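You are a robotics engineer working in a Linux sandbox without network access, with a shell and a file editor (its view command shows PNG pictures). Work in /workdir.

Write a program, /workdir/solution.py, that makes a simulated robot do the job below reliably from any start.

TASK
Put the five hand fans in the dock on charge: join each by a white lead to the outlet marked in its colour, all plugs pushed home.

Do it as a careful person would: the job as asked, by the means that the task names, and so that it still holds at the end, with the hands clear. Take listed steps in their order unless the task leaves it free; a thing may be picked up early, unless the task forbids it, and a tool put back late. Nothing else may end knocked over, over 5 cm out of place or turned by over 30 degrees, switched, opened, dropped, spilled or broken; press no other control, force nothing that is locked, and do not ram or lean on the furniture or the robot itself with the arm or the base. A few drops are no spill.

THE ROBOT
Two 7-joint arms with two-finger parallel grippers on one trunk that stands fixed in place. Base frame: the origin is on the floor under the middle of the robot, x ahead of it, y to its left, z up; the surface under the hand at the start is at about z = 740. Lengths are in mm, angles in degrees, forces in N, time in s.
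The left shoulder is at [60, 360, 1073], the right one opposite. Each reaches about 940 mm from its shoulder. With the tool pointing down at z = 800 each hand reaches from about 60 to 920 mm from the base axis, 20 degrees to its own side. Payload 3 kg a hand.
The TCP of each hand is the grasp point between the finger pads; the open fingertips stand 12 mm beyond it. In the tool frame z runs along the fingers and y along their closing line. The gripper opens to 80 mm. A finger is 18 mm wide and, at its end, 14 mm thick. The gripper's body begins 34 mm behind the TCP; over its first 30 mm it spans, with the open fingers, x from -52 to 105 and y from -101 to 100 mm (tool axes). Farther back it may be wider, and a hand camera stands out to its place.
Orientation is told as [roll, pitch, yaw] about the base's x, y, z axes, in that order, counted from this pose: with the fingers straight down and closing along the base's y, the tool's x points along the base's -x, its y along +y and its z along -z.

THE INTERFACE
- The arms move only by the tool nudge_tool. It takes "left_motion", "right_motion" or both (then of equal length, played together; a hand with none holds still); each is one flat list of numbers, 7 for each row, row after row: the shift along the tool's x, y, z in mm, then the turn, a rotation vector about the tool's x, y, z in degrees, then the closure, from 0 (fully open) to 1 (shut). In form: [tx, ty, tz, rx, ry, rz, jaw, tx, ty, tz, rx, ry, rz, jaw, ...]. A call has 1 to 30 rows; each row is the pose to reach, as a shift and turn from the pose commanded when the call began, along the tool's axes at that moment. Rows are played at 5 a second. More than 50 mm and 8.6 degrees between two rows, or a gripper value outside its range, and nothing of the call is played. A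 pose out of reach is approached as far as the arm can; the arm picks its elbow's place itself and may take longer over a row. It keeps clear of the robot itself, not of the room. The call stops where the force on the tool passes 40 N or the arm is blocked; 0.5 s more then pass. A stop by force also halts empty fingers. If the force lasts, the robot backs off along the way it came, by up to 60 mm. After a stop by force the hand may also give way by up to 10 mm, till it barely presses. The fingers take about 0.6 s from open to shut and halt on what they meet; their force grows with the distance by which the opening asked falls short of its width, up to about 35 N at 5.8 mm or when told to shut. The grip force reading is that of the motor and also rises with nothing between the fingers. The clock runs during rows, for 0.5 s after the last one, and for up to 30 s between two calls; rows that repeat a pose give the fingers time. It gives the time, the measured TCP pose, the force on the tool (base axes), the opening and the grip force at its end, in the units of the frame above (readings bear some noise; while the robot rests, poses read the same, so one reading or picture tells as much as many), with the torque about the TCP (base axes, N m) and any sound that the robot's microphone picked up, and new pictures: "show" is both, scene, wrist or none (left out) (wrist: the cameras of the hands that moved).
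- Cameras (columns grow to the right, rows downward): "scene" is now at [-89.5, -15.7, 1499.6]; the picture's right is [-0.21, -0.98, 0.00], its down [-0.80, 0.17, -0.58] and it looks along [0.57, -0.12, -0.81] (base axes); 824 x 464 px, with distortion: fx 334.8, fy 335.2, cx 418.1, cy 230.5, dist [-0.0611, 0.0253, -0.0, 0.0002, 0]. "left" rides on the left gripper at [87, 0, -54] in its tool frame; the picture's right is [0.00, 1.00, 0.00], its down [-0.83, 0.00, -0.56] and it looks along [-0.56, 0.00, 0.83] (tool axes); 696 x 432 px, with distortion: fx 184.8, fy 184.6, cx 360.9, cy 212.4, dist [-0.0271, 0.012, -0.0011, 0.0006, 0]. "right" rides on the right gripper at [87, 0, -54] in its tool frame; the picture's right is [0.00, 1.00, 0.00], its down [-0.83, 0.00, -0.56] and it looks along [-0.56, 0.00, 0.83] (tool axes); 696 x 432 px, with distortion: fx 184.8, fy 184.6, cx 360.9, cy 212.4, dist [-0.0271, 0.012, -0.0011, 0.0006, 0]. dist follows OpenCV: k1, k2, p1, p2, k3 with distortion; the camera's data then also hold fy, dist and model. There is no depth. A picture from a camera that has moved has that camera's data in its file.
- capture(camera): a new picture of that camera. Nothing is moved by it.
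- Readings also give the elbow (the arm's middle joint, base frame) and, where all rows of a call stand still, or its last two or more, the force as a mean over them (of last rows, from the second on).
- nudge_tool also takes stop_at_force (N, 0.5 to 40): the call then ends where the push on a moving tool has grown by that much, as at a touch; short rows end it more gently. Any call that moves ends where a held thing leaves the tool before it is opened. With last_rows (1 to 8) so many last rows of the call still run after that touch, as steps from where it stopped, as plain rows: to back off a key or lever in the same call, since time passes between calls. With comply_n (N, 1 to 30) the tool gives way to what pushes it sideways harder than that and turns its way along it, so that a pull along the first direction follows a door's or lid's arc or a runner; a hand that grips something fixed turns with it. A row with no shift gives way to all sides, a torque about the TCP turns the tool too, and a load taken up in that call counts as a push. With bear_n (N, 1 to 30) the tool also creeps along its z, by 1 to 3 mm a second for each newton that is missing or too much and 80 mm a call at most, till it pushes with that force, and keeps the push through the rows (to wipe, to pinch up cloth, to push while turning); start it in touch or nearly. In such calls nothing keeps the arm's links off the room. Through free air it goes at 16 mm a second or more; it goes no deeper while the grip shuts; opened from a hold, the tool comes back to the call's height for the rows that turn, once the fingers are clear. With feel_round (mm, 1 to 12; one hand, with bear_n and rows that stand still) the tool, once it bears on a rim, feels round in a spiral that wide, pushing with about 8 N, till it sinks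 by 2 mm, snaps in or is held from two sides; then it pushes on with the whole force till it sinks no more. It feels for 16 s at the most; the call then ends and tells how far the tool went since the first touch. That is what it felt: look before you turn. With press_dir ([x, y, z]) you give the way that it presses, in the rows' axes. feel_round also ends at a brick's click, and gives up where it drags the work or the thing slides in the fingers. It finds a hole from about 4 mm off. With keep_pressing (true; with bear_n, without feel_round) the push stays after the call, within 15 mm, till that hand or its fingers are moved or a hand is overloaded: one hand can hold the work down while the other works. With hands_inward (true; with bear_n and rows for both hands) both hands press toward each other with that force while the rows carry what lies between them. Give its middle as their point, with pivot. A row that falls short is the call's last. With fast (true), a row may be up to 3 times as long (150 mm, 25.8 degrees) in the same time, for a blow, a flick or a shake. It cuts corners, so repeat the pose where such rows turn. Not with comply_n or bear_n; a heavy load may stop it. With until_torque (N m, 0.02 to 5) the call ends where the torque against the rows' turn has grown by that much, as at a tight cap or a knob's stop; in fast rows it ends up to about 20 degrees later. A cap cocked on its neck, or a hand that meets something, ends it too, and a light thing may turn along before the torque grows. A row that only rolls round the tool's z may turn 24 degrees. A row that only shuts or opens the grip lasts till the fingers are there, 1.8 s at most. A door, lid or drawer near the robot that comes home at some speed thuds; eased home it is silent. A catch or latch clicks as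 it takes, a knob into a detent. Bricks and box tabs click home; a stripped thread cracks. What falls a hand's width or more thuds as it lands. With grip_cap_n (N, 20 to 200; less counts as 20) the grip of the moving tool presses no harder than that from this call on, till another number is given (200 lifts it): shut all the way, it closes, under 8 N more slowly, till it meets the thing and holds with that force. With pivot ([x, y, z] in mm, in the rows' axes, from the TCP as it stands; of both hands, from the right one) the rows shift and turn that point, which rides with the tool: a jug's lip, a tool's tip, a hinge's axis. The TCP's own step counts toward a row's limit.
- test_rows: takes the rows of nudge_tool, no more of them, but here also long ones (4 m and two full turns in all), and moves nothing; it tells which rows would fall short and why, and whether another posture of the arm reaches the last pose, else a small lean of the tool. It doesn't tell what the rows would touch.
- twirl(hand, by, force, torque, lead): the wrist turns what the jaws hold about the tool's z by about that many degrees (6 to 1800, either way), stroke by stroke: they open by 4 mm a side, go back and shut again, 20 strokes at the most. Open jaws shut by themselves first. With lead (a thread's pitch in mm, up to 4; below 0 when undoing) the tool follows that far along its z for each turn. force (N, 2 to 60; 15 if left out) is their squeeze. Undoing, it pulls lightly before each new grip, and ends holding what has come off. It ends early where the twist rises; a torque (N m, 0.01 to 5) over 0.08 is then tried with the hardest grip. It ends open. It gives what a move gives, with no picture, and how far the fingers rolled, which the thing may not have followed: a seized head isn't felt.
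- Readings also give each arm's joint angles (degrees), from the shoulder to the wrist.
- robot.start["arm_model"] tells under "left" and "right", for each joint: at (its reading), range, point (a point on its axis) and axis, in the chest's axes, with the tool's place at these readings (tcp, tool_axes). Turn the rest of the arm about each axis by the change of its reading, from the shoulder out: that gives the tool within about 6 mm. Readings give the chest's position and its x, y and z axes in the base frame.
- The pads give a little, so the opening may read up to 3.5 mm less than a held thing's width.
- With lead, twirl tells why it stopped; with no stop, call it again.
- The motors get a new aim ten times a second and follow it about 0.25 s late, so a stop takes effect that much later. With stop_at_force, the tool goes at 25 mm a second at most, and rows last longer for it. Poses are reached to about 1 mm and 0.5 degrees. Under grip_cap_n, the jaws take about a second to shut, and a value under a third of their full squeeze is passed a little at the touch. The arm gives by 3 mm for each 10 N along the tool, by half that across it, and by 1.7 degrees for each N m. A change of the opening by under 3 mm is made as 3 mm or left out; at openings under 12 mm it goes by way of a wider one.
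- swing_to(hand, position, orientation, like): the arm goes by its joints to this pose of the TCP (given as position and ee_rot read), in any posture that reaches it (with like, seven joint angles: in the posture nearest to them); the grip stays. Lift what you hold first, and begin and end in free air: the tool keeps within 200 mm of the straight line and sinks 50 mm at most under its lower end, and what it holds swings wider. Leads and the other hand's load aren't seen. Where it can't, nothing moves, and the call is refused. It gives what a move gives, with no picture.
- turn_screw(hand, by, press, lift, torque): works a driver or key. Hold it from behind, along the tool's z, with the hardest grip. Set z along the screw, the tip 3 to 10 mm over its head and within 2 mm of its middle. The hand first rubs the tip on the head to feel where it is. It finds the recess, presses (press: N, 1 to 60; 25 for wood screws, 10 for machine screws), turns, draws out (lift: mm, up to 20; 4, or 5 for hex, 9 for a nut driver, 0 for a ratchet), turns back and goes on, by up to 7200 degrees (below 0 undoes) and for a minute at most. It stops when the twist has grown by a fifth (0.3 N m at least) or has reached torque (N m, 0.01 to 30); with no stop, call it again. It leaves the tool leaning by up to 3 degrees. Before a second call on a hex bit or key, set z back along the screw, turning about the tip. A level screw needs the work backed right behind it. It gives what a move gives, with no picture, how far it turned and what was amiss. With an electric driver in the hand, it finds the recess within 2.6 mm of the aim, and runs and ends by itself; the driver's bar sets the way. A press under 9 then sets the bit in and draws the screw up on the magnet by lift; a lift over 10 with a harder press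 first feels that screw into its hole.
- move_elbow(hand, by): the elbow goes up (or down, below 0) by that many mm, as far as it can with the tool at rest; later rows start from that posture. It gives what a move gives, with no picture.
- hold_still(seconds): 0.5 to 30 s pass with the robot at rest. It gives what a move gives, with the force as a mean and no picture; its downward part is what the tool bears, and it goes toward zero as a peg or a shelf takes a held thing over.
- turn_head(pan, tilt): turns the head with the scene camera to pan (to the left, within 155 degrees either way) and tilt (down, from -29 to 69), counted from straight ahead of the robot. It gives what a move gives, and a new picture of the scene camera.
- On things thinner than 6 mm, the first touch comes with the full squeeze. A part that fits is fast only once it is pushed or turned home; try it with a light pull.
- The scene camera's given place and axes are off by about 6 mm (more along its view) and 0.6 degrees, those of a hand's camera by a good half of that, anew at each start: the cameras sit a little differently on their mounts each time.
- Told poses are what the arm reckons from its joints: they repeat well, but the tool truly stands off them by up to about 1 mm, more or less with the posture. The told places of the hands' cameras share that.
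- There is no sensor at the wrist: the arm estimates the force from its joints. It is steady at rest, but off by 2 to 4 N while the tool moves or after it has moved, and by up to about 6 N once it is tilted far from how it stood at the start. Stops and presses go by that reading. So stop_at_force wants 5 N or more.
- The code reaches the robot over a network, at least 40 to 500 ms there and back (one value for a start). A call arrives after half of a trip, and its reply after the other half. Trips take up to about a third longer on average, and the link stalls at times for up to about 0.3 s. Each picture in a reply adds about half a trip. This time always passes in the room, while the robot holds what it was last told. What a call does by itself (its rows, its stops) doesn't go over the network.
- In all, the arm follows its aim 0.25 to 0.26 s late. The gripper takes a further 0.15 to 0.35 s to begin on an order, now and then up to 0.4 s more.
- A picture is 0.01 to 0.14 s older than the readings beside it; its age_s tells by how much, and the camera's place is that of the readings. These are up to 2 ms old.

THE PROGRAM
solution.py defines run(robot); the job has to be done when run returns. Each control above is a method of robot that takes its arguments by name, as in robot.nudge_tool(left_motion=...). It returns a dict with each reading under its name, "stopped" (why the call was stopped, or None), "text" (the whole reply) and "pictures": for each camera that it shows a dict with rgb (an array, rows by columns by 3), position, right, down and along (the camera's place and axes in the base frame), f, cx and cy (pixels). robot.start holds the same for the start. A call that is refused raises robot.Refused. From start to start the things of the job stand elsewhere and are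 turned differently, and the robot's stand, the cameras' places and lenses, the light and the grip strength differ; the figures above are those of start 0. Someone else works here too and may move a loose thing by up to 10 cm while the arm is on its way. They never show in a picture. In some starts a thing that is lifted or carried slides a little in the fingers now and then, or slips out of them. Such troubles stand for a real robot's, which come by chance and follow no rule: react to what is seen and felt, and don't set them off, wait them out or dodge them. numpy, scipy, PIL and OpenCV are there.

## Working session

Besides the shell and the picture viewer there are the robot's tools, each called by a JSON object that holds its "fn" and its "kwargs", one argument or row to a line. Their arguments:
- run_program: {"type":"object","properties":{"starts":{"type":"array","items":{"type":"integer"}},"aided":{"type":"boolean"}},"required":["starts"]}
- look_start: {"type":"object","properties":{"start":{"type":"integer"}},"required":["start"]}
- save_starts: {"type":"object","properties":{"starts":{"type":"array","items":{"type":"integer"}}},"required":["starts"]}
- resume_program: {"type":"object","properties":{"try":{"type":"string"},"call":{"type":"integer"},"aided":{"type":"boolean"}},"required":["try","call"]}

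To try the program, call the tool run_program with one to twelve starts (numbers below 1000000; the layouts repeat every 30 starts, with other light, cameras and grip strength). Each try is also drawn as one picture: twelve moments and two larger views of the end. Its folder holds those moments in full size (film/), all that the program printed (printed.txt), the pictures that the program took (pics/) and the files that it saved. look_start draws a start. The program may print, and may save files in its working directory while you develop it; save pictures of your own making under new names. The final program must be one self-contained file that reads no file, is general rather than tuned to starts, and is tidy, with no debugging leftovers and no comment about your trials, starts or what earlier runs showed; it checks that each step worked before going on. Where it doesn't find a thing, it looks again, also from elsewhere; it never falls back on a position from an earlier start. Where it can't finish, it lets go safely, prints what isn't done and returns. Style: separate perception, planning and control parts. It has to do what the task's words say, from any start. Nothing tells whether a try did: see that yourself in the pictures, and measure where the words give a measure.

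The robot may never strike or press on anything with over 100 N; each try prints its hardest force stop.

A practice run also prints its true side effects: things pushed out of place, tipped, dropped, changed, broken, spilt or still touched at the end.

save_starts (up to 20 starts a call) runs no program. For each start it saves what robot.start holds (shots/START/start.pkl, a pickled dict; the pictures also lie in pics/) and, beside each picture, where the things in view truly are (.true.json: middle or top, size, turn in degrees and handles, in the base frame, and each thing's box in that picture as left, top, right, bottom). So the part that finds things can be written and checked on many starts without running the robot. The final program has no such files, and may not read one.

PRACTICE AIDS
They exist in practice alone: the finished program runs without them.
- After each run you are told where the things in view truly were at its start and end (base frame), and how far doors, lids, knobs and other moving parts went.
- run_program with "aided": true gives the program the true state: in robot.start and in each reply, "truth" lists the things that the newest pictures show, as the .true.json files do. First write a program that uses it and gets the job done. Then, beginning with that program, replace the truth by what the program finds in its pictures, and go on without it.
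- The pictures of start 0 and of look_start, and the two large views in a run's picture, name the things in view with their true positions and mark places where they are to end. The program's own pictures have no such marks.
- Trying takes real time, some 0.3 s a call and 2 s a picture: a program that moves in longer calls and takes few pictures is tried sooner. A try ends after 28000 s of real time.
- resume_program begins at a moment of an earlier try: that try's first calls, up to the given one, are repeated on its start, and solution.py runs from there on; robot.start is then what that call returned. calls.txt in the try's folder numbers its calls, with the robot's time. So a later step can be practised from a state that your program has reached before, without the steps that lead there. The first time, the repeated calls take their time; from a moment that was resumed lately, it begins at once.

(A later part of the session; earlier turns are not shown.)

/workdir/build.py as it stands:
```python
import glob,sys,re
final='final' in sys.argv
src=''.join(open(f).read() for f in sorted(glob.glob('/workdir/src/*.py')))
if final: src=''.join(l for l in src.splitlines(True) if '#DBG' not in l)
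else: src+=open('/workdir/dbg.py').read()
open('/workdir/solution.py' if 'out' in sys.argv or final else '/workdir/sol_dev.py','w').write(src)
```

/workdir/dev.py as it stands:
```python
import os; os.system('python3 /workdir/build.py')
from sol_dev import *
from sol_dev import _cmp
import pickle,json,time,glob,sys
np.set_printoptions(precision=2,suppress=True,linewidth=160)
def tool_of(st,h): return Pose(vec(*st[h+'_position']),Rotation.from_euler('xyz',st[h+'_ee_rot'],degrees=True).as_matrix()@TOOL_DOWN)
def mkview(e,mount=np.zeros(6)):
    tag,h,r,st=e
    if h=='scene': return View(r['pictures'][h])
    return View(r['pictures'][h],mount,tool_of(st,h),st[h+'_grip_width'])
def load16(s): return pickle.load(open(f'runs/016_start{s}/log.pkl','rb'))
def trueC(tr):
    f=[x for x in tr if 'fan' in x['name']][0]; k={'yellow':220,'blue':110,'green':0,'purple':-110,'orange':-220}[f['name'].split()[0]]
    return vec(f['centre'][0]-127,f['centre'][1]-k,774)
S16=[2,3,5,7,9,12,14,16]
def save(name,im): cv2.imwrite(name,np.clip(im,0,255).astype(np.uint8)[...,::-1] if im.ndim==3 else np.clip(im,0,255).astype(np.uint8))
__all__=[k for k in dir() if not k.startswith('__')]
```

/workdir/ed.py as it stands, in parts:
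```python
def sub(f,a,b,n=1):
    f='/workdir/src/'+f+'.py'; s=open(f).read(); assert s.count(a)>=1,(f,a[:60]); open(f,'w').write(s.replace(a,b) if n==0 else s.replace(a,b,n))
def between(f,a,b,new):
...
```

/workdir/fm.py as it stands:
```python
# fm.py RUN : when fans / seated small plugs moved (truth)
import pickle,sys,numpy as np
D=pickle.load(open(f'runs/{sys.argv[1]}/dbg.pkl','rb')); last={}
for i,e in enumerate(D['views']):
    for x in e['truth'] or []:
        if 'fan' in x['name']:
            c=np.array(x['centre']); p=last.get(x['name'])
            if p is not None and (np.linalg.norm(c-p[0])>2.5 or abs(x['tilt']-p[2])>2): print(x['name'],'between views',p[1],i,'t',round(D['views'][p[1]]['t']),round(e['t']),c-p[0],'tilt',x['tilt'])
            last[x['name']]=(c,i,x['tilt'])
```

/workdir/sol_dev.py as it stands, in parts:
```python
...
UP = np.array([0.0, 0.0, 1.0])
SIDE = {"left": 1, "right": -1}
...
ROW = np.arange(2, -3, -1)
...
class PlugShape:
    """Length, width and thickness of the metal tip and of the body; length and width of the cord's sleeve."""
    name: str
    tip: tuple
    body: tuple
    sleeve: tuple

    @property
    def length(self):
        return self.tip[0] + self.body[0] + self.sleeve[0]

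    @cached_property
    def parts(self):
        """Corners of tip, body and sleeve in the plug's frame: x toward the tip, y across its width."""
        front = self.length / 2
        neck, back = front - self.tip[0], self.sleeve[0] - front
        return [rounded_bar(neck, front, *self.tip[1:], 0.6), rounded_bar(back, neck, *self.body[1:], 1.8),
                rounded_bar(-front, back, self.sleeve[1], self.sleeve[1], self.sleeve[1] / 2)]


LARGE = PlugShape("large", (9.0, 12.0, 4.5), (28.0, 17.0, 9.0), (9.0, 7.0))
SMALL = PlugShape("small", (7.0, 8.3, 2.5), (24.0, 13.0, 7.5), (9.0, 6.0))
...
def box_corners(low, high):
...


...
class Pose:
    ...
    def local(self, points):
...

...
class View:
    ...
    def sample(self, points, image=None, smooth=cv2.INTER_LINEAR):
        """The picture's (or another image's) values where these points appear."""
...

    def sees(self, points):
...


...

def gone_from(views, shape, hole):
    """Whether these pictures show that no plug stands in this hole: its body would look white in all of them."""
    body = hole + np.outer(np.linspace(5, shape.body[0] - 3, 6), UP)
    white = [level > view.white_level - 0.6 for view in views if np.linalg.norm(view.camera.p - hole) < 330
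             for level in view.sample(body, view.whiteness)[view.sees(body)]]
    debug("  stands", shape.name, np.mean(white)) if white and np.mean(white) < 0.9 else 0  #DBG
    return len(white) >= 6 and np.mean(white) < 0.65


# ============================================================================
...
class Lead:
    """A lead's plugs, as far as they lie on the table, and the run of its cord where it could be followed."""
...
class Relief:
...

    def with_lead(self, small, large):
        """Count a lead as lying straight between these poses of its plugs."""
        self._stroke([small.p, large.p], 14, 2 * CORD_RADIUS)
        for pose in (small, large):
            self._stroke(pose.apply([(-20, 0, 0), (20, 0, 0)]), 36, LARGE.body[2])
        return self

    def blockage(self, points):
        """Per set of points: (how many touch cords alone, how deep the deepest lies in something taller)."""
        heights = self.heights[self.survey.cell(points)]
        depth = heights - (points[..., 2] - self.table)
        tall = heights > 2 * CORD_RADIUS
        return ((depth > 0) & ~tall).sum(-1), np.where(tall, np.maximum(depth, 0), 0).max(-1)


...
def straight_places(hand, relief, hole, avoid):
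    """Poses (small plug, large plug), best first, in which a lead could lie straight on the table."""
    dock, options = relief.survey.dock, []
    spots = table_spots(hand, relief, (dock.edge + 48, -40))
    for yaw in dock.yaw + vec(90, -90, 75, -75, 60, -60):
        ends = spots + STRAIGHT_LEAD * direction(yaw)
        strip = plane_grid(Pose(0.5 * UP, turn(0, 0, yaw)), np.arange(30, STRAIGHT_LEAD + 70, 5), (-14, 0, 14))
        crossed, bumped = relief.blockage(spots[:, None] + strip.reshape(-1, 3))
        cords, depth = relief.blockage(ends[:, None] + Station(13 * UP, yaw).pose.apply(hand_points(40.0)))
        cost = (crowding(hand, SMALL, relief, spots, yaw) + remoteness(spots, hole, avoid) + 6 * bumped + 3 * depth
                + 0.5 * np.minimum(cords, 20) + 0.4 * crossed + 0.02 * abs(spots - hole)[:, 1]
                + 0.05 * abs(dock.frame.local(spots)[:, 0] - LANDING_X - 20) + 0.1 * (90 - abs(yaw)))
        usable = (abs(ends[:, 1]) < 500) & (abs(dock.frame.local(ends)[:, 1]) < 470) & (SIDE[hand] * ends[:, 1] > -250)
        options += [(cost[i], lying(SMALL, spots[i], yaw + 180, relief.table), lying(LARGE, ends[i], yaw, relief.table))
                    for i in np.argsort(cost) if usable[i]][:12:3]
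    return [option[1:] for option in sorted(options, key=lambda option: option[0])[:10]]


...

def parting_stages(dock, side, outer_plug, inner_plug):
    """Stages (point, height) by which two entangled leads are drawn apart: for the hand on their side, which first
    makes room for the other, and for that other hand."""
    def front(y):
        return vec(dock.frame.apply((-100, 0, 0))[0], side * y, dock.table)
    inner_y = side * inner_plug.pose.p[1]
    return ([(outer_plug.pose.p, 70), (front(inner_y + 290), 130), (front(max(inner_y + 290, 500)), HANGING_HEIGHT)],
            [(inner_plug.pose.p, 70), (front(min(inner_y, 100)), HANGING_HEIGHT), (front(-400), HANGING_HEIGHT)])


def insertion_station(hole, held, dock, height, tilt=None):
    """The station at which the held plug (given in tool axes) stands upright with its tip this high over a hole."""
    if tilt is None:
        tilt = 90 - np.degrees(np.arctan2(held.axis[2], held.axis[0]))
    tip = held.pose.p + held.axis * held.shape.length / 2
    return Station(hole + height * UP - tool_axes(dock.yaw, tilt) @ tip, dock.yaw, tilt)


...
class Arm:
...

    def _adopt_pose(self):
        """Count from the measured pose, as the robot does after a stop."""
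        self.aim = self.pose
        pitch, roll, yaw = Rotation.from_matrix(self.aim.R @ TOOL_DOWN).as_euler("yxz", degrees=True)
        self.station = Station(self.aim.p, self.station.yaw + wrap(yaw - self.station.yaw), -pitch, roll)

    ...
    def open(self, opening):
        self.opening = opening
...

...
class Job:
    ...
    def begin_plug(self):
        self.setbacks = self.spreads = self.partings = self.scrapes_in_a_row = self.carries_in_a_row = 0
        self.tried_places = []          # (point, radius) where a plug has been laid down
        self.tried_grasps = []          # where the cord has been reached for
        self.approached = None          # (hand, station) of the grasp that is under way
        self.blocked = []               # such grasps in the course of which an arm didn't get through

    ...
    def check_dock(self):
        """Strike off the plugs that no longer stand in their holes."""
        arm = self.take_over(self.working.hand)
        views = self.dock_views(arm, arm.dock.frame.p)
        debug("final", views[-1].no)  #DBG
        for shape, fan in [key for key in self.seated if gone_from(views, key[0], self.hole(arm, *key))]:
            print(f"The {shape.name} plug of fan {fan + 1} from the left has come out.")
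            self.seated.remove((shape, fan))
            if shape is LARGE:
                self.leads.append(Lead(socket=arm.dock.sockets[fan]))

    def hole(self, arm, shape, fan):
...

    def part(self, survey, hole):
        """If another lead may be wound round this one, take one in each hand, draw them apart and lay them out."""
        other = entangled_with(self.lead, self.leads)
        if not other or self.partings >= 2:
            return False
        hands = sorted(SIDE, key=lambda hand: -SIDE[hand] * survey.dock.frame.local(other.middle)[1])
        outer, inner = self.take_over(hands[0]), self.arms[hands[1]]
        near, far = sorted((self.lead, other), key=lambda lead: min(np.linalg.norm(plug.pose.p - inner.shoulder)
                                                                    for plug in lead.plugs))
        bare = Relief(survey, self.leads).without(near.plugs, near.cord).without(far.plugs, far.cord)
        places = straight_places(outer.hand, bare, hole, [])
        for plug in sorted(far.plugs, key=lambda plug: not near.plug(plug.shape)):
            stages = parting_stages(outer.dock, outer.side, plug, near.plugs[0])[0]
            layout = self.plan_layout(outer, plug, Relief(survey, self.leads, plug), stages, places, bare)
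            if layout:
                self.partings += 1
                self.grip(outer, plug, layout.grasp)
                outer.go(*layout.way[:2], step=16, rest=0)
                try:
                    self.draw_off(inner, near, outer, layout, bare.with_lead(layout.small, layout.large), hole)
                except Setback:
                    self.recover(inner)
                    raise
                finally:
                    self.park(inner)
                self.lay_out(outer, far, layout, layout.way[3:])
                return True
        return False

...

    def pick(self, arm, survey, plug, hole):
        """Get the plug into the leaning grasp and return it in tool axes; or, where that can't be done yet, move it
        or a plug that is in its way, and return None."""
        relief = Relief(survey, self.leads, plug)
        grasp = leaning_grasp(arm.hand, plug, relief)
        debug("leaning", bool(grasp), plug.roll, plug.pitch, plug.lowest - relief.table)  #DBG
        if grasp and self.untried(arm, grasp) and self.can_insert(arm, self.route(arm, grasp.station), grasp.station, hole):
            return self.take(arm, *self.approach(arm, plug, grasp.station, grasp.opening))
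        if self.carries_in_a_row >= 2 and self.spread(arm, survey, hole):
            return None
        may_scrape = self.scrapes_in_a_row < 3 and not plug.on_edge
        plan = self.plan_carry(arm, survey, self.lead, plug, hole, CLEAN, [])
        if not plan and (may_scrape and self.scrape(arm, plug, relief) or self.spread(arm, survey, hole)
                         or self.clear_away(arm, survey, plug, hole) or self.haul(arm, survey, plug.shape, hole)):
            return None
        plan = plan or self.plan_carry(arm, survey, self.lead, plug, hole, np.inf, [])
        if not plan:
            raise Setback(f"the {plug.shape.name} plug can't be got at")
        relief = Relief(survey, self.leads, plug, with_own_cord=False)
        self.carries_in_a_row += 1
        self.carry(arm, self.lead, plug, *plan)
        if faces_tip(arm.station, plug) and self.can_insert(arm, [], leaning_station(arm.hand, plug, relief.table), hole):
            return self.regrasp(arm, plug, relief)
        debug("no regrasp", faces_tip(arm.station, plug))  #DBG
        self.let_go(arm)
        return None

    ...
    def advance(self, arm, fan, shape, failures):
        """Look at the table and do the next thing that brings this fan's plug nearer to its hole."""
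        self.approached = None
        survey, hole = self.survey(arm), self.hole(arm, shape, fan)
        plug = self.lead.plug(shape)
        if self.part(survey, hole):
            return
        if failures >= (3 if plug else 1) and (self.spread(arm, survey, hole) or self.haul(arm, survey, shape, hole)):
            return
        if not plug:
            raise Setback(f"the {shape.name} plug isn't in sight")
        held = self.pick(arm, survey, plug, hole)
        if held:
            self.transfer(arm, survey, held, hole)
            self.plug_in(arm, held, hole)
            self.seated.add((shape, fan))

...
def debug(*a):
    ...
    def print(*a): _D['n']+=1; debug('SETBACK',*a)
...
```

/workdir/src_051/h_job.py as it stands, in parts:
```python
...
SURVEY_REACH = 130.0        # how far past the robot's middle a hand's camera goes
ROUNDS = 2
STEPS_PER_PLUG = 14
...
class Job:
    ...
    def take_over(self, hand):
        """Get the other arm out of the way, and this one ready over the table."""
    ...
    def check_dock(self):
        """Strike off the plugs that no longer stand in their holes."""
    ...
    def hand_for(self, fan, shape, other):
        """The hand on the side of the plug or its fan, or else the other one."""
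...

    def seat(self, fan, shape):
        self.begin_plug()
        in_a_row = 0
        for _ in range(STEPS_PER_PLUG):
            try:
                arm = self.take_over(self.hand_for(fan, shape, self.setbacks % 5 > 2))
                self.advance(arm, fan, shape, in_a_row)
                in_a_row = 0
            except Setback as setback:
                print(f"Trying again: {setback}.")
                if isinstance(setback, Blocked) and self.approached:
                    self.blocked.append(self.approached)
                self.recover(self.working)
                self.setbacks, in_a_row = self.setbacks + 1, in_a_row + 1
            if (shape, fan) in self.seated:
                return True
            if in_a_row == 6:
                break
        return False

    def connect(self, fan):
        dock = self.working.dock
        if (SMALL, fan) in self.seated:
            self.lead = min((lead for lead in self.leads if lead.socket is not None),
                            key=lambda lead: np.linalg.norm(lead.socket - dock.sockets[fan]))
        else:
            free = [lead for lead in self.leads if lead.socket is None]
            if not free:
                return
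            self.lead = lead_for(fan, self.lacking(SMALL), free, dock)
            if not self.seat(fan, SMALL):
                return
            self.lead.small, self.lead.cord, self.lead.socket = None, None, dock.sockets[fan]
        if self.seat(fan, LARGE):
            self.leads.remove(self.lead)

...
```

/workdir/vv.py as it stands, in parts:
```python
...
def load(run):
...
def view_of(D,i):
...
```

View /workdir/v/m.png

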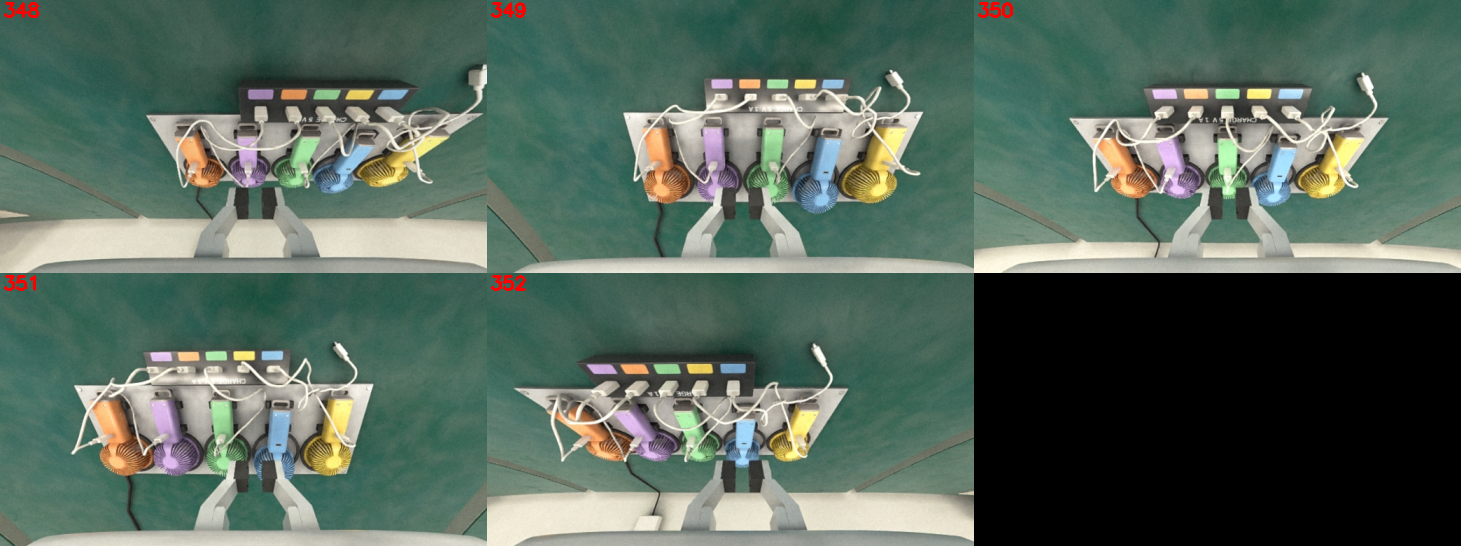

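```bash
cd /workdir && cat ed.py
cat > e1.py <<'E'
from ed import *
between('h_job','    def part(self, survey, hole):','    def pick(self, arm','')
sub('h_job','''        if self.part(survey, hole):
            return
''','')
sub('h_job','self.spreads = self.partings = ','self.spreads = ')
between('f_plan','    def with_lead(','    def blockage(','')
between('f_plan','def parting_stages(','def insertion_station(','')
sub('f_plan','''        usable = (abs(ends[:, 1]) < 500) & (abs(dock.frame.local(ends)[:, 1]) < 470) & (SIDE[hand] * ends[:, 1] > -250)
''','''        usable = ((abs(ends[:, 1]) < 500) & (abs(dock.frame.local(ends)[:, 1]) < 470) & (SIDE[hand] * ends[:, 1] > -250)
                  & (bumped < 15) & (depth < 15))
''')
between('d_plug','def gone_from(',None,'''def gone_from(views, shape, hole):
    """Whether these pictures show that no plug stands in this hole: its body would look white in all of them."""
    body, white = hole + np.outer(np.linspace(5, shape.body[0] - 3, 6), UP), []
    for view in [view for view in views if np.linalg.norm(view.camera.p - hole) < 330]:
        shades = np.log(view.sample(body)[view.sees(body)] + 30)
        white += list((shades.min(1) > view.white_level - 0.6) & (np.ptp(shades, axis=1) < 0.25))
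    debug("  stands", shape.name, np.mean(white)) if white and np.mean(white) < 0.9 else 0  #DBG
    return len(white) >= 6 and np.mean(white) < 0.55
''')
E
python3 e1.py && python3 build.py && cat > d29.py <<'E'
from vv import *
import re,sol_dev
for r in sorted(glob.glob('runs/04[567]_*')):
    r=r[5:]; ids=[int(x) for x in re.findall(r'final (\d+)',open(f'runs/{r}/log.txt').read())]
    if not ids: continue
    D=load(r); vs=[view_of(D,i) for i in range(ids[-1]-4,ids[-1]+1)]
    e=[s for s in D['surveys'] if D['views'][s['views'][-1]]['hand']==D['views'][ids[-1]]['hand']][-1]; d=e['dock']
    out=[]
    for shape,H in ((SMALL,d[3]),(LARGE,d[2])):
        for hole in H:
            body=hole+np.outer(np.linspace(5,shape.body[0]-3,6),UP); w=[];c=[]
            for v in vs:
                if np.linalg.norm(v.camera.p-hole)<330 and v.sees(body).any():
                    s=np.log(v.sample(body)[v.sees(body)]+30); w+=list((s.min(1)>v.white_level-.6)&(np.ptp(s,axis=1)<.25)); c+=list(np.ptp(s,axis=1))
            out.append('%.2f/%d/%.2f'%(np.mean(w),len(w),np.median(c)) if w else '-')
    print(r,*out)
E
python3 d29.py
```

```text
def sub(f,a,b,n=1):
    f='/workdir/src/'+f+'.py'; s=open(f).read(); assert s.count(a)>=1,(f,a[:60]); open(f,'w').write(s.replace(a,b) if n==0 else s.replace(a,b,n))
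def between(f,a,b,new):
    f='/workdir/src/'+f+'.py'; s=open(f).read(); i=s.index(a); j=s.index(b,i) if b else len(s); open(f,'w').write(s[:i]+new+s[j:])
045_start16 0.67/12/0.22 1.00/24/0.04 1.00/30/0.08 1.00/24/0.05 0.92/12/0.16 1.00/30/0.06 1.00/30/0.07 1.00/30/0.06 1.00/30/0.06 1.00/30/0.05
045_start17 0.75/12/0.18 1.00/24/0.05 1.00/30/0.11 1.00/24/0.04 0.42/12/0.27 1.00/30/0.05 1.00/30/0.07 1.00/30/0.06 1.00/30/0.07 1.00/30/0.05
045_start20 0.33/12/0.28 1.00/24/0.04 1.00/30/0.10 1.00/24/0.09 0.42/12/0.26 1.00/30/0.09 1.00/30/0.12 1.00/30/0.10 1.00/30/0.12 1.00/30/0.10
045_start8 1.00/12/0.15 1.00/24/0.05 1.00/30/0.08 1.00/24/0.02 1.00/12/0.13 1.00/30/0.02 1.00/30/0.04 1.00/30/0.03 1.00/30/0.04 1.00/30/0.02
046_start21 0.92/12/0.18 1.00/24/0.06 1.00/30/0.09 1.00/24/0.03 0.92/12/0.18 1.00/30/0.04 1.00/30/0.05 1.00/30/0.05 1.00/30/0.05 1.00/30/0.04
046_start22 0.75/12/0.22 1.00/24/0.02 1.00/30/0.09 1.00/24/0.06 0.92/12/0.20 1.00/30/0.06 1.00/30/0.08 1.00/30/0.07 1.00/30/0.07 1.00/30/0.06
046_start23 0.25/12/0.32 1.00/24/0.04 1.00/30/0.15 1.00/24/0.15 0.17/12/0.30 1.00/30/0.17 0.90/30/0.18 1.00/30/0.17 0.90/30/0.19 1.00/30/0.16
046_start24 0.67/12/0.23 1.00/24/0.04 1.00/30/0.10 1.00/24/0.06 0.67/12/0.20 1.00/30/0.06 1.00/30/0.08 1.00/30/0.07 1.00/30/0.08 1.00/30/0.06
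046_start25 0.50/12/0.24 1.00/24/0.04 1.00/30/0.12 1.00/24/0.08 0.50/12/0.25 1.00/30/0.08 1.00/30/0.10 1.00/30/0.09 1.00/30/0.09 1.00/30/0.08
047_start26 0.92/12/0.16 0.04/24/0.36 1.00/30/0.12 1.00/24/0.07 0.92/12/0.20 1.00/30/0.09 1.00/30/0.11 1.00/30/0.10 1.00/30/0.11 1.00/30/0.10
047_start27 0.33/12/0.29 1.00/24/0.03 1.00/30/0.11 1.00/24/0.07 0.00/12/0.50 1.00/30/0.09 1.00/30/0.11 0.87/30/0.09 0.20/30/0.05 1.00/30/0.08
047_start28 0.33/12/0.27 1.00/24/0.03 1.00/30/0.12 1.00/24/0.09 0.42/12/0.26 1.00/30/0.11 1.00/30/0.13 1.00/30/0.11 1.00/30/0.12 1.00/30/0.11
047_start29 0.83/12/0.19 1.00/24/0.05 1.00/30/0.08 1.00/30/0.03 1.00/18/0.17 1.00/30/0.05 1.00/30/0.06 1.00/30/0.05 1.00/30/0.06 1.00/30/0.03
```

```bash
cd /workdir && cat > e1.py <<'E'
from ed import *
between('d_plug','def gone_from(',None,'''def gone_from(views, shape, hole, forward):
    """Whether these pictures show that no plug stands in this hole: in all of them its body would look light, and
    less tinted than the handle or label in front of the hole."""
    def shades(points):
        return np.vstack([np.log(view.sample(points)[view.sees(points)] + 30) - view.white_level for view in views])
    views = sorted(views, key=lambda view: np.linalg.norm(view.camera.p - hole))[:3]
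    body = shades(hole + np.outer(np.linspace(5, shape.body[0] - 3, 6), UP))
    patch = shades(hole - 21 * forward + box_corners((-3, -9, 0), (3, 9, 0)))
    if len(body) < 6 or len(patch) < 6:
        return False
    tint = np.median(patch - patch.mean(1, keepdims=True), axis=0)
    white = (body.min(1) > -0.6) & (body @ tint < 0.7 * tint @ tint)
    debug("  stands", shape.name, np.mean(white)) if np.mean(white) < 0.9 else 0  #DBG
    return np.mean(white) < 0.55
''')
sub('h_job','''        for shape, fan in [key for key in self.seated if gone_from(views, key[0], self.hole(arm, *key))]:
            print(f"The {shape.name} plug of fan {fan + 1} from the left has come out.")
            self.seated.remove((shape, fan))
            if shape is LARGE:
                self.leads.append(Lead(socket=arm.dock.sockets[fan]))
''','''        for shape, fan in list(self.seated):
            if gone_from(views, shape, self.hole(arm, shape, fan), arm.dock.frame.R[:, 0]):
                print(f"The {shape.name} plug of fan {fan + 1} from the left has come out.")
                self.seated.remove((shape, fan))
        self.leads = [lead for lead in self.leads if lead.socket is None or self.half_done(self.fan_of(lead))]
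        self.leads += [Lead(socket=arm.dock.sockets[fan]) for fan in range(len(ROW))
                       if self.half_done(fan) and fan not in map(self.fan_of, self.leads)]
        for arm in self.arms.values():
            arm.heard.clear()

    def half_done(self, fan):
        return (SMALL, fan) in self.seated and (LARGE, fan) not in self.seated

    def fan_of(self, lead):
        """The fan that a lead is plugged into, or None."""
        if lead.socket is None:
            return None
        return np.argmin(np.linalg.norm(self.working.dock.sockets - lead.socket, axis=1))
''')
E
python3 e1.py && python3 build.py && cat > d29.py <<'E'
from vv import *
import re,sol_dev
for r in sorted(glob.glob('runs/04[4567]_*')):
    r=r[5:]; ids=[int(x) for x in re.findall(r'final (\d+)',open(f'runs/{r}/log.txt').read())]
    if not ids: continue
    D=load(r); vs=[view_of(D,i) for i in range(ids[-1]-4,ids[-1]+1)]
    e=[s for s in D['surveys'] if D['views'][s['views'][-1]]['hand']==D['views'][ids[-1]]['hand']][-1]; d=e['dock']
    print(r,[int(gone_from(vs,shape,hole,d[1][:,0])) for shape,H in ((SMALL,d[3]),(LARGE,d[2])) for hole in H])
E
python3 d29.py; grep -n "snapped" src/*.py | cut -c1-140
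```

```text
045_start16 [0, 0, 0, 0, 0, 0, 0, 0, 0, 0]
[0]   stands small 0.89
045_start17 [0, 0, 0, 0, 0, 0, 0, 0, 0, 0]
045_start20 [0, 0, 0, 0, 0, 0, 0, 0, 0, 0]
045_start8 [0, 0, 0, 0, 0, 0, 0, 0, 0, 0]
046_start21 [0, 0, 0, 0, 0, 0, 0, 0, 0, 0]
046_start22 [0, 0, 0, 0, 0, 0, 0, 0, 0, 0]
046_start23 [0, 0, 0, 0, 0, 0, 0, 0, 0, 0]
046_start24 [0, 0, 0, 0, 0, 0, 0, 0, 0, 0]
046_start25 [0, 0, 0, 0, 0, 0, 0, 0, 0, 0]
[0]   stands small 0.06
047_start26 [0, 1, 0, 0, 0, 0, 0, 0, 0, 0]
[0]   stands small 0.17
[0]   stands large 0.78
[0]   stands large 0.0
047_start27 [0, 0, 0, 0, 1, 0, 0, 0, 1, 0]
047_start28 [0, 0, 0, 0, 0, 0, 0, 0, 0, 0]
047_start29 [0, 0, 0, 0, 0, 0, 0, 0, 0, 0]
src/g_ctl.py:27:        self.snapped = False            # whether a plug has been heard to go home
src/g_ctl.py:55:        self.snapped |= any(line.startswith("heard") and "snap" in line for line in reply["text"].splitlines())
src/h_job.py:499:        debug("push", arm.pose.p - mouth.p, arm.force, arm.snapped, arm.width)  #DBG
src/h_job.py:524:            if arm.snapped:
src/h_job.py:568:            if arm.snapped or depth > face + 0.9:
src/h_job.py:569:                if not arm.snapped or depth < held.shape.tip[0] - 1:
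src/h_job.py:571:                if arm.snapped or depth > face + 1.9:
src/h_job.py:585:        arm.snapped = False
src/h_job.py:587:        if entry and not arm.snapped:
src/h_job.py:589:        if not arm.snapped:
```

```bash
cd /workdir && cat > e1.py <<'E'
from ed import *
sub('g_ctl','''        self.snapped = False            # whether a plug has been heard to go home
''','''        self.heard = set()              # "snap" once a plug has gone home, "pop" once one has come out
''')
sub('g_ctl','''        self.snapped |= any(line.startswith("heard") and "snap" in line for line in reply["text"].splitlines())
''','''        sounds = " ".join(line for line in reply["text"].splitlines() if line.startswith("heard"))
        self.heard |= {sound for sound in ("snap", "pop") if sound in sounds}
''')
sub('g_ctl','''    def _adopt_pose(self):''','''    @property
    def snapped(self):
        return "snap" in self.heard

    def _adopt_pose(self):''')
sub('h_job','        arm.snapped = False\n','        arm.heard.discard("snap")\n')
sub('h_job','''            try:
                arm = self.take_over(self.hand_for(''','''            try:
                if any("pop" in arm.heard for arm in self.arms.values()):
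                    self.check_dock()
                if shape is LARGE and not self.half_done(fan):
                    break
                arm = self.take_over(self.hand_for(''')
sub('h_job','''            self.lead = min((lead for lead in self.leads if lead.socket is not None),
                            key=lambda lead: np.linalg.norm(lead.socket - dock.sockets[fan]))
''','''            self.lead = next(lead for lead in self.leads if self.fan_of(lead) == fan)
''')
sub('h_job','ROUNDS = 2','ROUNDS = 3')
E
python3 e1.py && python3 build.py && python3 build.py out && grep -n "self.leads.remove\|self.leads.append" src/h_job.py
```

```text
172:            self.leads.append(self.lead)
667:            self.leads.remove(self.lead)
```

{"fn": "run_program", "kwargs": {
  "starts": [27,18,0],
  "aided": true
}}

```text
start 27: the program ran to its end; ended at 1968 s after 1138 calls; force stops 0; side effects: none; picture: runs/053_start27/film.png
truly, at the start (base frame, mm): white lead middle [568.0, 282.0, 743.0]; large plug middle [585.0, 173.0, 744.0], turned -161.0 degrees; small plug middle [621.0, 185.0, 744.0], turned -160.0 degrees; white lead middle [517.0, 266.0, 742.0]; large plug middle [500.0, 154.0, 744.0], turned 179.0 degrees; small plug middle [536.0, 161.0, 744.0], turned -175.0 degrees; white lead middle [562.0, -180.0, 742.0]; large plug middle [513.0, -80.0, 744.0], turned 16.0 degrees; small plug middle [549.0, -69.0, 744.0], turned 16.0 degrees; white lead middle [618.0, -336.0, 742.0]; large plug middle [580.0, -231.0, 745.0], turned 10.0 degrees; small plug middle [617.0, -225.0, 744.0], turned 10.0 degrees; white lead middle [598.0, -433.0, 742.0]; large plug middle [525.0, -349.0, 744.0], turned 31.0 degrees; small plug middle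 [558.0, -330.0, 744.0], turned 31.0 degrees; orange hand fan middle [747.0, -280.0, 769.0], turned -90.0 degrees
truly, at the end (base frame, mm): white lead middle [666.0, 104.0, 810.0]; large plug middle [620.0, -15.0, 788.0], turned 89.0 degrees; small plug middle [736.0, 160.0, 794.0], turned 91.0 degrees; white lead middle [687.0, 87.0, 796.0]; large plug middle [619.0, 30.0, 788.0], turned 90.0 degrees; small plug middle [738.0, 49.0, 794.0], turned 91.0 degrees; white lead middle [703.0, -104.0, 800.0]; large plug middle [620.0, -60.0, 788.0], turned 91.0 degrees; small plug middle [738.0, -59.0, 794.0], turned 90.0 degrees; white lead middle [603.0, -298.0, 742.0]; large plug middle [545.0, -185.0, 744.0], turned 23.0 degrees; small plug middle [618.0, -200.0, 744.0], turned 19.0 degrees; white lead middle [686.0, -207.0, 799.0]; large plug middle [619.0, -150.0, 788.0], turned 89.0 degrees; small plug middle [738.0, -170.0, 794.0], turned 90.0 degrees
seated 8 setbacks 22

start 18: the program ran to its end; ended at 1806 s after 931 calls; force stops 1, the hardest at 40 N; side effects: none; picture: runs/053_start18/film.png
truly, at the start (base frame, mm): white lead middle [496.0, 287.0, 742.0]; large plug middle [485.0, 177.0, 744.0], turned -176.0 degrees; small plug middle [523.0, 179.0, 744.0], turned -176.0 degrees; white lead middle [416.0, 343.0, 742.0]; large plug middle [417.0, 232.0, 744.0], turned -170.0 degrees; small plug middle [454.0, 238.0, 744.0], turned -170.0 degrees; white lead middle [423.0, -119.0, 748.0]; large plug middle [415.0, -62.0, 744.0], turned 28.0 degrees; small plug middle [449.0, -44.0, 744.0], turned 28.0 degrees; white lead middle [505.0, -353.0, 742.0]; large plug middle [477.0, -245.0, 744.0], turned 4.0 degrees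; small plug middle [515.0, -242.0, 744.0], turned 4.0 degrees; white lead middle [454.0, -291.0, 742.0]; large plug middle [422.0, -189.0, 744.0], turned 18.0 degrees; small plug middle [458.0, -177.0, 744.0], turned 18.0 degrees; yellow hand fan middle [647.0, 210.0, 769.0], turned -90.0 degrees
truly, at the end (base frame, mm): white lead middle [617.0, 119.0, 811.0]; large plug middle [521.0, 35.0, 788.0], turned -90.0 degrees; small plug middle [637.0, 210.0, 794.0], turned 91.0 degrees; white lead middle [587.0, 137.0, 797.0]; large plug middle [519.0, 80.0, 788.0], turned 91.0 degrees; small plug middle [637.0, 99.0, 794.0], turned 91.0 degrees; white lead middle [595.0, -52.0, 800.0]; large plug middle [520.0, -10.0, 788.0], turned 88.0 degrees; small plug middle [636.0, -10.0, 794.0], turned 90.0 degrees; white lead middle [568.0, -176.0, 810.0]; large plug middle [521.0, -55.0, 788.0], turned 91.0 degrees; small plug middle [637.0, -230.0, 794.0], turned 88.0 degrees; white lead middle [587.0, -161.0, 799.0]; large plug middle [521.0, -100.0, 788.0], turned 90.0 degrees; small plug middle [637.0, -120.0, 794.0], turned 89.0 degrees
seated 10 setbacks 2

start 0: the program ran to its end; ended at 1512 s after 899 calls; force stops 2, the hardest at 40 N; side effects: none; picture: runs/053_start0/film.png
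truly, at the start (base frame, mm): white lead middle [469.0, 284.0, 742.0]; large plug middle [478.0, 170.0, 744.0], turned -171.0 degrees; small plug middle [513.0, 188.0, 744.0], turned -169.0 degrees; white lead middle [440.0, 307.0, 743.0]; large plug middle [400.0, 208.0, 744.0], turned 175.0 degrees; small plug middle [424.0, 196.0, 744.0], turned 162.0 degrees; white lead middle [362.0, -39.0, 742.0]; large plug middle [400.0, 65.0, 744.0], turned -30.0 degrees; small plug middle [433.0, 46.0, 744.0], turned -30.0 degrees; white lead middle [491.0, -382.0, 743.0]; large plug middle [516.0, -266.0, 744.0], turned -15.0 degrees; small plug middle [532.0, -293.0, 744.0], turned -8.0 degrees; white lead middle [433.0, -429.0, 745.0]; large plug middle [390.0, -329.0, 744.0], turned 22.0 degrees; small plug middle [328.0, -411.0, 730.0], turned 122.0 degrees; yellow hand fan middle [647.0, 160.0, 769.0], turned -90.0 degrees
truly, at the end (base frame, mm): white lead middle [567.0, 99.0, 809.0]; large plug middle [520.0, -15.0, 788.0], turned 90.0 degrees; small plug middle [637.0, 159.0, 794.0], turned 91.0 degrees; white lead middle [588.0, 87.0, 797.0]; large plug middle [520.0, 30.0, 788.0], turned 90.0 degrees; small plug middle [637.0, 49.0, 794.0], turned 91.0 degrees; white lead middle [598.0, -118.0, 809.0]; large plug middle [520.0, -60.0, 788.0], turned 89.0 degrees; small plug middle [637.0, -60.0, 794.0], turned 89.0 degrees; white lead middle [652.0, -228.0, 842.0]; large plug middle [637.0, -318.0, 765.0], turned -50.0 degrees; small plug middle [638.0, -282.0, 795.0], turned -90.0 degrees; white lead middle [598.0, -109.0, 826.0]; large plug middle [521.0, -150.0, 788.0], turned -90.0 degrees; small plug middle [636.0, -171.0, 794.0], turned 90.0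 degrees
seated 8 setbacks 10
```

```bash
cd /workdir && cat lg.py && grep -n "FAN\|SETBACK\|layout\|carry\|scrape\|haul\|final" runs/053_start27/log.txt | cut -c1-170 | sed -n 1,90p
```

```text
# compact log: python3 lg.py RUN t0 t1 [width]
import sys,re,glob
r=glob.glob(f'runs/{sys.argv[1]}')[0]; t0,t1=float(sys.argv[2]),float(sys.argv[3]); w=int(sys.argv[4]) if len(sys.argv)>4 else 130
for l in open(r+'/log.txt'):
    m=re.match(r'\[(\d+)\] +(.*)',l)
    if not m or not t0<=int(m[1])<=t1: continue
    s=re.sub(r' +',' ',m[2]).replace('[ ','[').replace('. ',' ').replace('Trying again: ','')
    if s.startswith(('joints','held change','hole','aim (0, 0)','! heard: snap','held ')): continue
    if s.startswith('down') and abs(float(s.split()[1]))<1.3: continue
    if s.startswith('survey'): s=re.sub(r'\[(\d+), .*?\] ',r'v\1 ',s,count=1); s=re.sub(r' e\[.*?\]','',s)
    if s.startswith('! stopped in row'): s=re.sub(r'\(.*?hand\): the force on the tool passed its limit','',s)[:40]
    print(m[1],s[:w])
5:[82] FAN 2 -168.0
9:[111] carry small 0.75 [548.5 -64.4 752.4] [-74.4   0.    0. ] [478.5 -14.9 743. ] -90.0
37:[211] carry large 0.0 [519.8 -48.6 757.5] [-20.   0.   0.] [ 478.3 -149.9  743.7] -0.0
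54:[282] FAN 1 -168.0
83:[387] carry large 0.0 [541.1 120.  756.3] [-8.  0.  0.] [477.5 -30.2 745.1] 15.0
100:[462] FAN 3 -168.0
107:[505] SETBACK Trying again: the hand met something above the table.
114:[545] SETBACK Trying again: the hand met something above the table.
141:[648] carry large 0.0 [ 541.  -274.2  754.9] [14.8  0.   0. ] [478.4 -89.9 743.7] -15.0
158:[719] FAN 0 -168.0
185:[819] carry large 0.0 [540.4 188.5 756.3] [2.5 0.  0. ] [477.9  74.8 745.1] -0.0
197:[875] carry large 0.0 [480.8  67.1 753.8] [29.6  0.   0. ] [477.9 104.8 745.1] 15.0
214:[944] FAN 4 -168.0
219:[984] SETBACK Trying again: the small plug can't be got at.
224:[1024] SETBACK Trying again: the small plug can't be got at.
230:[1065] SETBACK Trying again: the small plug can't be got at.
239:[1121] SETBACK Trying again: the small plug can't be got at.
248:[1178] SETBACK Trying again: the small plug can't be got at.
255:[1235] SETBACK Trying again: the small plug can't be got at.
256:[1254] final 190
261:[1292] FAN 4 -168.0
267:[1339] SETBACK Trying again: the small plug can't be got at.
272:[1377] SETBACK Trying again: the small plug can't be got at.
278:[1418] SETBACK Trying again: the small plug can't be got at.
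287:[1477] SETBACK Trying again: the small plug can't be got at.
296:[1533] SETBACK Trying again: the small plug can't be got at.
303:[1589] SETBACK Trying again: the small plug can't be got at.
304:[1608] final 284
308:[1645] FAN 4 -168.0
313:[1694] SETBACK Trying again: the small plug can't be got at.
318:[1734] SETBACK Trying again: the small plug can't be got at.
324:[1776] SETBACK Trying again: the small plug can't be got at.
333:[1832] SETBACK Trying again: the small plug can't be got at.
342:[1888] SETBACK Trying again: the small plug can't be got at.
349:[1944] SETBACK Trying again: the small plug can't be got at.
350:[1963] final 378
352:[1968] SETBACK Not done: the small plug for fan 5 from the left isn't home.
353:[1968] SETBACK Not done: the large plug for fan 5 from the left isn't home.
```

```bash
cd /workdir && python3 fm.py 053_start0; grep -n "FAN\|SETBACK\|layout\|carry\|scrape\|haul\|final\|leads\|heard\|stopped in" runs/053_start0/log.txt | grep -v "snap\|as at a touch\|grown" | cut -c1-190 | sed -n 1,90p
```

```text
4:[75] FAN 2 -170.0
6:[106]   leads [-96,254 -120,266 d9c] *[-86,105 -119,124 d18c] [12,-232 -3,-205 d28c] [-7,246 -41,228 d22c] [- -129,-269 d60]
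8:[106] carry small 0.0 [433.7  45.5 752.7] [59.7  0.   0. ] [386.5 119.8 743.2] -75.0
11:[130]    ! stopped in row 1 (right hand): the force on the tool passed its limit at 40 N (the readings are from after the stop); the commanded pose is now the me
16:[156]   leads [-96,254 -120,266 d6c] [12,-232 -3,-206 d27c] [-7,247 -41,228 d19c] *[-133,180 -119,125 d35c] [-69,-391 -129,-269 d100c]
39:[234]   leads [-96,255 -120,266 d5c] [-7,247 -41,228 d22c] [12,-232 -3,-205 d31c] [-71,-388 -128,-269 d111] *[- -93,-1 d30]
41:[234] carry large 0.0 [426.7 -62.1 756.4] [-16.6   0.    0. ] [375.9 -75.1 744. ] -15.0
58:[298] FAN 1 -170.0
60:[316]   leads *[-96,255 -120,267 d3c] [-7,247 -41,228 d18c] [11,-231 -3,-204 d33c] [-72,-389 -129,-267 d100]
63:[316] haul 15.0 2.45 [434.5 230.  751.9] 72.37 [424.9 136.  743.7] 75.0
68:[368]   leads *[-96,193 -143,248 d35c] [-7,246 -41,228 d90] [11,-231 -4,-204 d29c] [-72,-389 -129,-268 d99]
90:[441]   leads [-7,247 -41,228 d14c] [11,-232 -4,-204 d30c] [-72,-389 -129,-268 d99] *[- -83,167 d48]
92:[441] carry large 0.0 [436.4 108.  755.6] [-4.3  0.   0. ] [375.7 -29.  744.4] 15.0
102:[493]   leads [-7,247 -41,228 d15c] [12,-232 -3,-205 d30c] [-72,-389 -129,-268 d99] *[- -136,32 d17]
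104:[493] carry large 0.0 [383.5 -26.5 753.1] [32.5  0.   0. ] [375.7   1.  744.4] 15.0
121:[556] FAN 3 -170.0
123:[577]   leads [13,-232 -3,-205 d33c] [-7,246 -41,228 d23c] *[-71,-390 -128,-269 d106]
125:[577] carry small 2.3 [ 446.9 -450.8  755.8] [128.6 -15.    0. ] [ 544.7 -450.7  743.2] 105.0
128:[600] SETBACK Trying again: the fingers missed the small plug.
130:[622]   leads [13,-232 -3,-207 d28c] [-7,246 -41,228 d20c] *[- -128,-270 d60]
131:[622] layout right large 0.0 [-70.   0.   0.] [-90.2   0.    0. ] [[-112.0, -210.0, -30.0], [-112.0, 175.0, -29.0]]
136:[682]   leads *[-107,-215 -112,173 d16c] [-7,246 -41,228 d21c] [-21,-265 -12,-236 d64c]
158:[759]   leads [-7,246 -41,228 d22c] [-21,-265 -12,-236 d34c] *[- -104,-104 d30]
160:[759] carry large 0.0 [ 415.1 -164.5  752.7] [24.3  0.   0. ] [ 375.6 -165.1  744. ] 15.0
179:[829] FAN 0 -170.0
181:[850]   leads *[-7,247 -41,228 d18c]
204:[930]   leads *[- -78,265 d59]
206:[930] carry large 0.0 [441.9 206.1 755.6] [-0.7  0.   0. ] [375.8  76.  744.4] -0.0
215:[982]   leads *[- -140,128 d17]
229:[1028] FAN 4 -170.0
230:[1044] final 129
234:[1075] FAN 4 -170.0
236:[1101]   leads *[-21,-265 -12,-236 d33c]
238:[1101] carry small 1.5 [ 489.4 -331.2  752.7] [32.3  0.   0. ] [ 455.2 -300.4  743.2] -105.0
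245:[1143]   leads *[-63,-240 -78,-215 d50c]
247:[1143] carry small 2.7 [ 453.3 -310.4  754.6] [-106.4   15.     0. ] [ 485.2 -300.5  743.2] -90.0
271:[1238]   leads *[- - d60]
272:[1238] SETBACK Trying again: the large plug isn't in sight.
274:[1260]   leads *[- - d60]
275:[1276] SETBACK Trying again: the large plug's cord can't be told from one that is plugged in.
277:[1298]   leads *[- - d60]
278:[1314] SETBACK Trying again: the large plug's cord can't be told from one that is plugged in.
280:[1337]   leads *[- - d60]
281:[1353] SETBACK Trying again: the large plug's cord can't be told from one that is plugged in.
283:[1374]   leads *[- - d60]
284:[1395] SETBACK Trying again: the large plug's cord can't be told from one that is plugged in.
286:[1418]   leads *[- - d60]
287:[1435] SETBACK Trying again: the large plug's cord can't be told from one that is plugged in.
288:[1452] final 218
290:[1452] SETBACK The small plug of fan 5 from the left has come out.
293:[1485] FAN 4 -170.0
294:[1507] final 233
295:[1512] SETBACK Not done: the small plug for fan 5 from the left isn't home.
296:[1512] SETBACK Not done: the large plug for fan 5 from the left isn't home.
```

```bash
cd /workdir && python3 lg.py 053_start0 1100 1300 150; cat sc.py; python3 vv.py 053_start0 3 0.7 - 214 215 216 217 218
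```

```text
1101 survey 16 v140 2 plugs; l[507 -297 745.] h64 r0 p-0 s0.46 tilt83
1101 leads *[-21,-265 -12,-236 d33c]
1101 leaning False 0.0 -0.01 0.5
1101 carry small 1.5 [489.4 -331.2 752.7] [32.3 0 0 ] [455.2 -300.4 743.2] -105.0
1111 close 145 s[497 -326 744.] h31 r0 p-0 s0.67 e[1.1 0.6 0.3] tilt90
1115 down 2.01 [0 0.1 1.1]
1117 grip 11.8
1123 down 2.21 [-0.6 1 2.5]
1124 no regrasp False
1143 survey 17 v146 2 plugs; 
1143 leads *[-63,-240 -78,-215 d50c]
1143 leaning False 0.0 -0.01 0.5
1143 carry small 2.7 [453.3 -310.4 754.6] [-106.4 15 0 ] [485.2 -300.5 743.2] -90.0
1156 close 151 s[456 -300 744.] h73 r0 p-0 s0.74 e[-0.8 -0 0.3] tilt90
1162 grip 12.1
1173 caged 152 s[488 -296 743.] h82 r0 p0 s0.65 e[0.5 0.7 0.8] tilt90
1178 grip 12.4
1178 transfer 0 4 [-130 -220.2 -34 ]
1187 scene 16 [-64 -297 412.] [-88 -268 400.] 76
1191 scene 17 [-131 -181 412.] [-154 -152 400.] 76
1193 scene 18 [-131 -181 342.] [-154 -152 331.] 77
1196 scene 19 [-36 -197 252.] [-66 -195 227.] 57
1204 aim (0, 0, 0)
1209 push [0.2 -0.6 -0.4] [-0.1 1.5 3.7] False 12.1
1210 aim (1.5, 0, 0)
1215 push [0.1 -0 -2 ] [0.1 2.1 1.9] False 12.1
1217 push [-0.3 -0.4 -5.3] [0.6 1.2 0.3] True 12.1
1222 after 154
1238 survey 18 v155 0 plugs; 
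1238 leads *[- - d60]
1238 SETBACK the large plug isn't in sight.
1260 survey 19 v160 0 plugs; 
1260 leads *[- - d60]
1276 SETBACK the large plug's cord can't be told from one that is plugged in.
1298 survey 20 v170 0 plugs; 
1298 leads *[- - d60]
# sc.py RUN cols scale crop ids: logged scene pictures
from vv import *
D=load(sys.argv[1]); cols=int(sys.argv[2]); sc=float(sys.argv[3]); x0,y0,x1,y1=map(int,sys.argv[4].split(',')); ims=[]
for i in map(int,sys.argv[5:]):
    t,j=D['scenes'][i]; im=cv2.resize(cv2.imdecode(j,1)[y0:y1,x0:x1],None,fx=sc,fy=sc,interpolation=cv2.INTER_CUBIC); cv2.putText(im,f"{i} t{t:.0f}",(3,16),0,.6,(255,0,0),2); ims.append(im)
ims+=[ims[0]*0]*(-len(ims)%cols); save('v/m.png',np.vstack([np.hstack(ims[i:i+cols]) for i in range(0,len(ims),cols)]))
```

View /workdir/v/m.png

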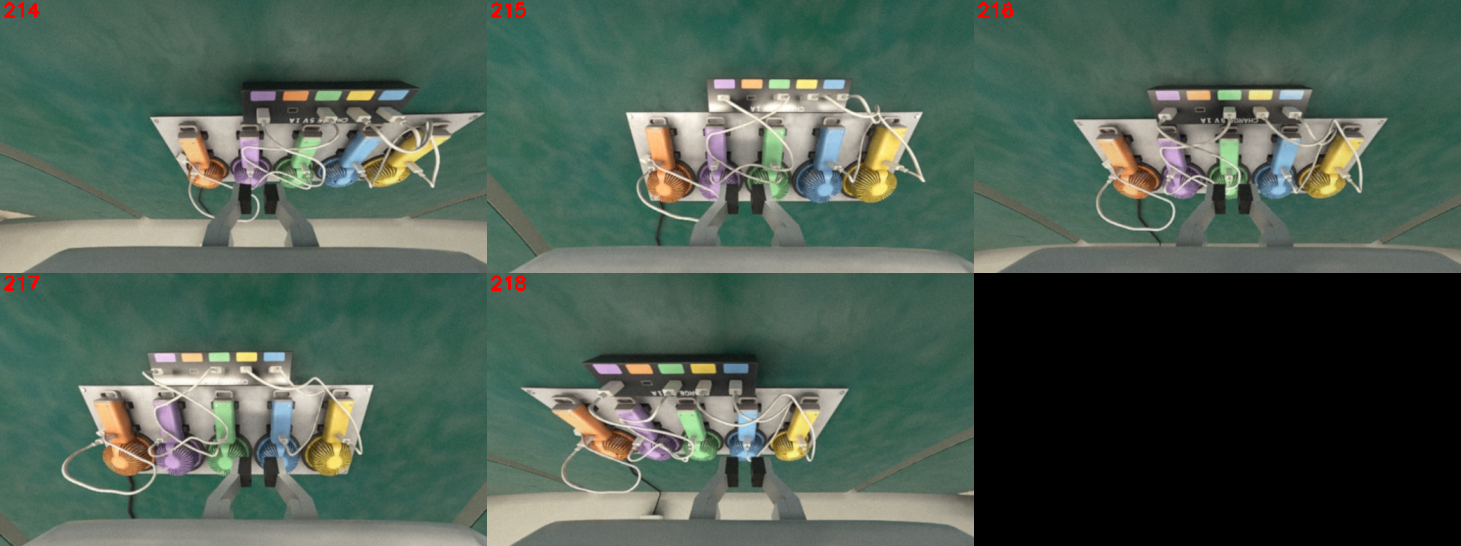

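```bash
cd /workdir && python3 vv.py 053_start0 3 1.6 200,130,520,340 145 151 152 153 154 && cp v/m.png v/m1.png && grep -n "stands" runs/053_start0/log.txt
```

```text
231:[1044]   stands large 0.89
232:[1044]   stands small 0.89
289:[1452]   stands small 0.44
291:[1452]   stands small 0.89
```

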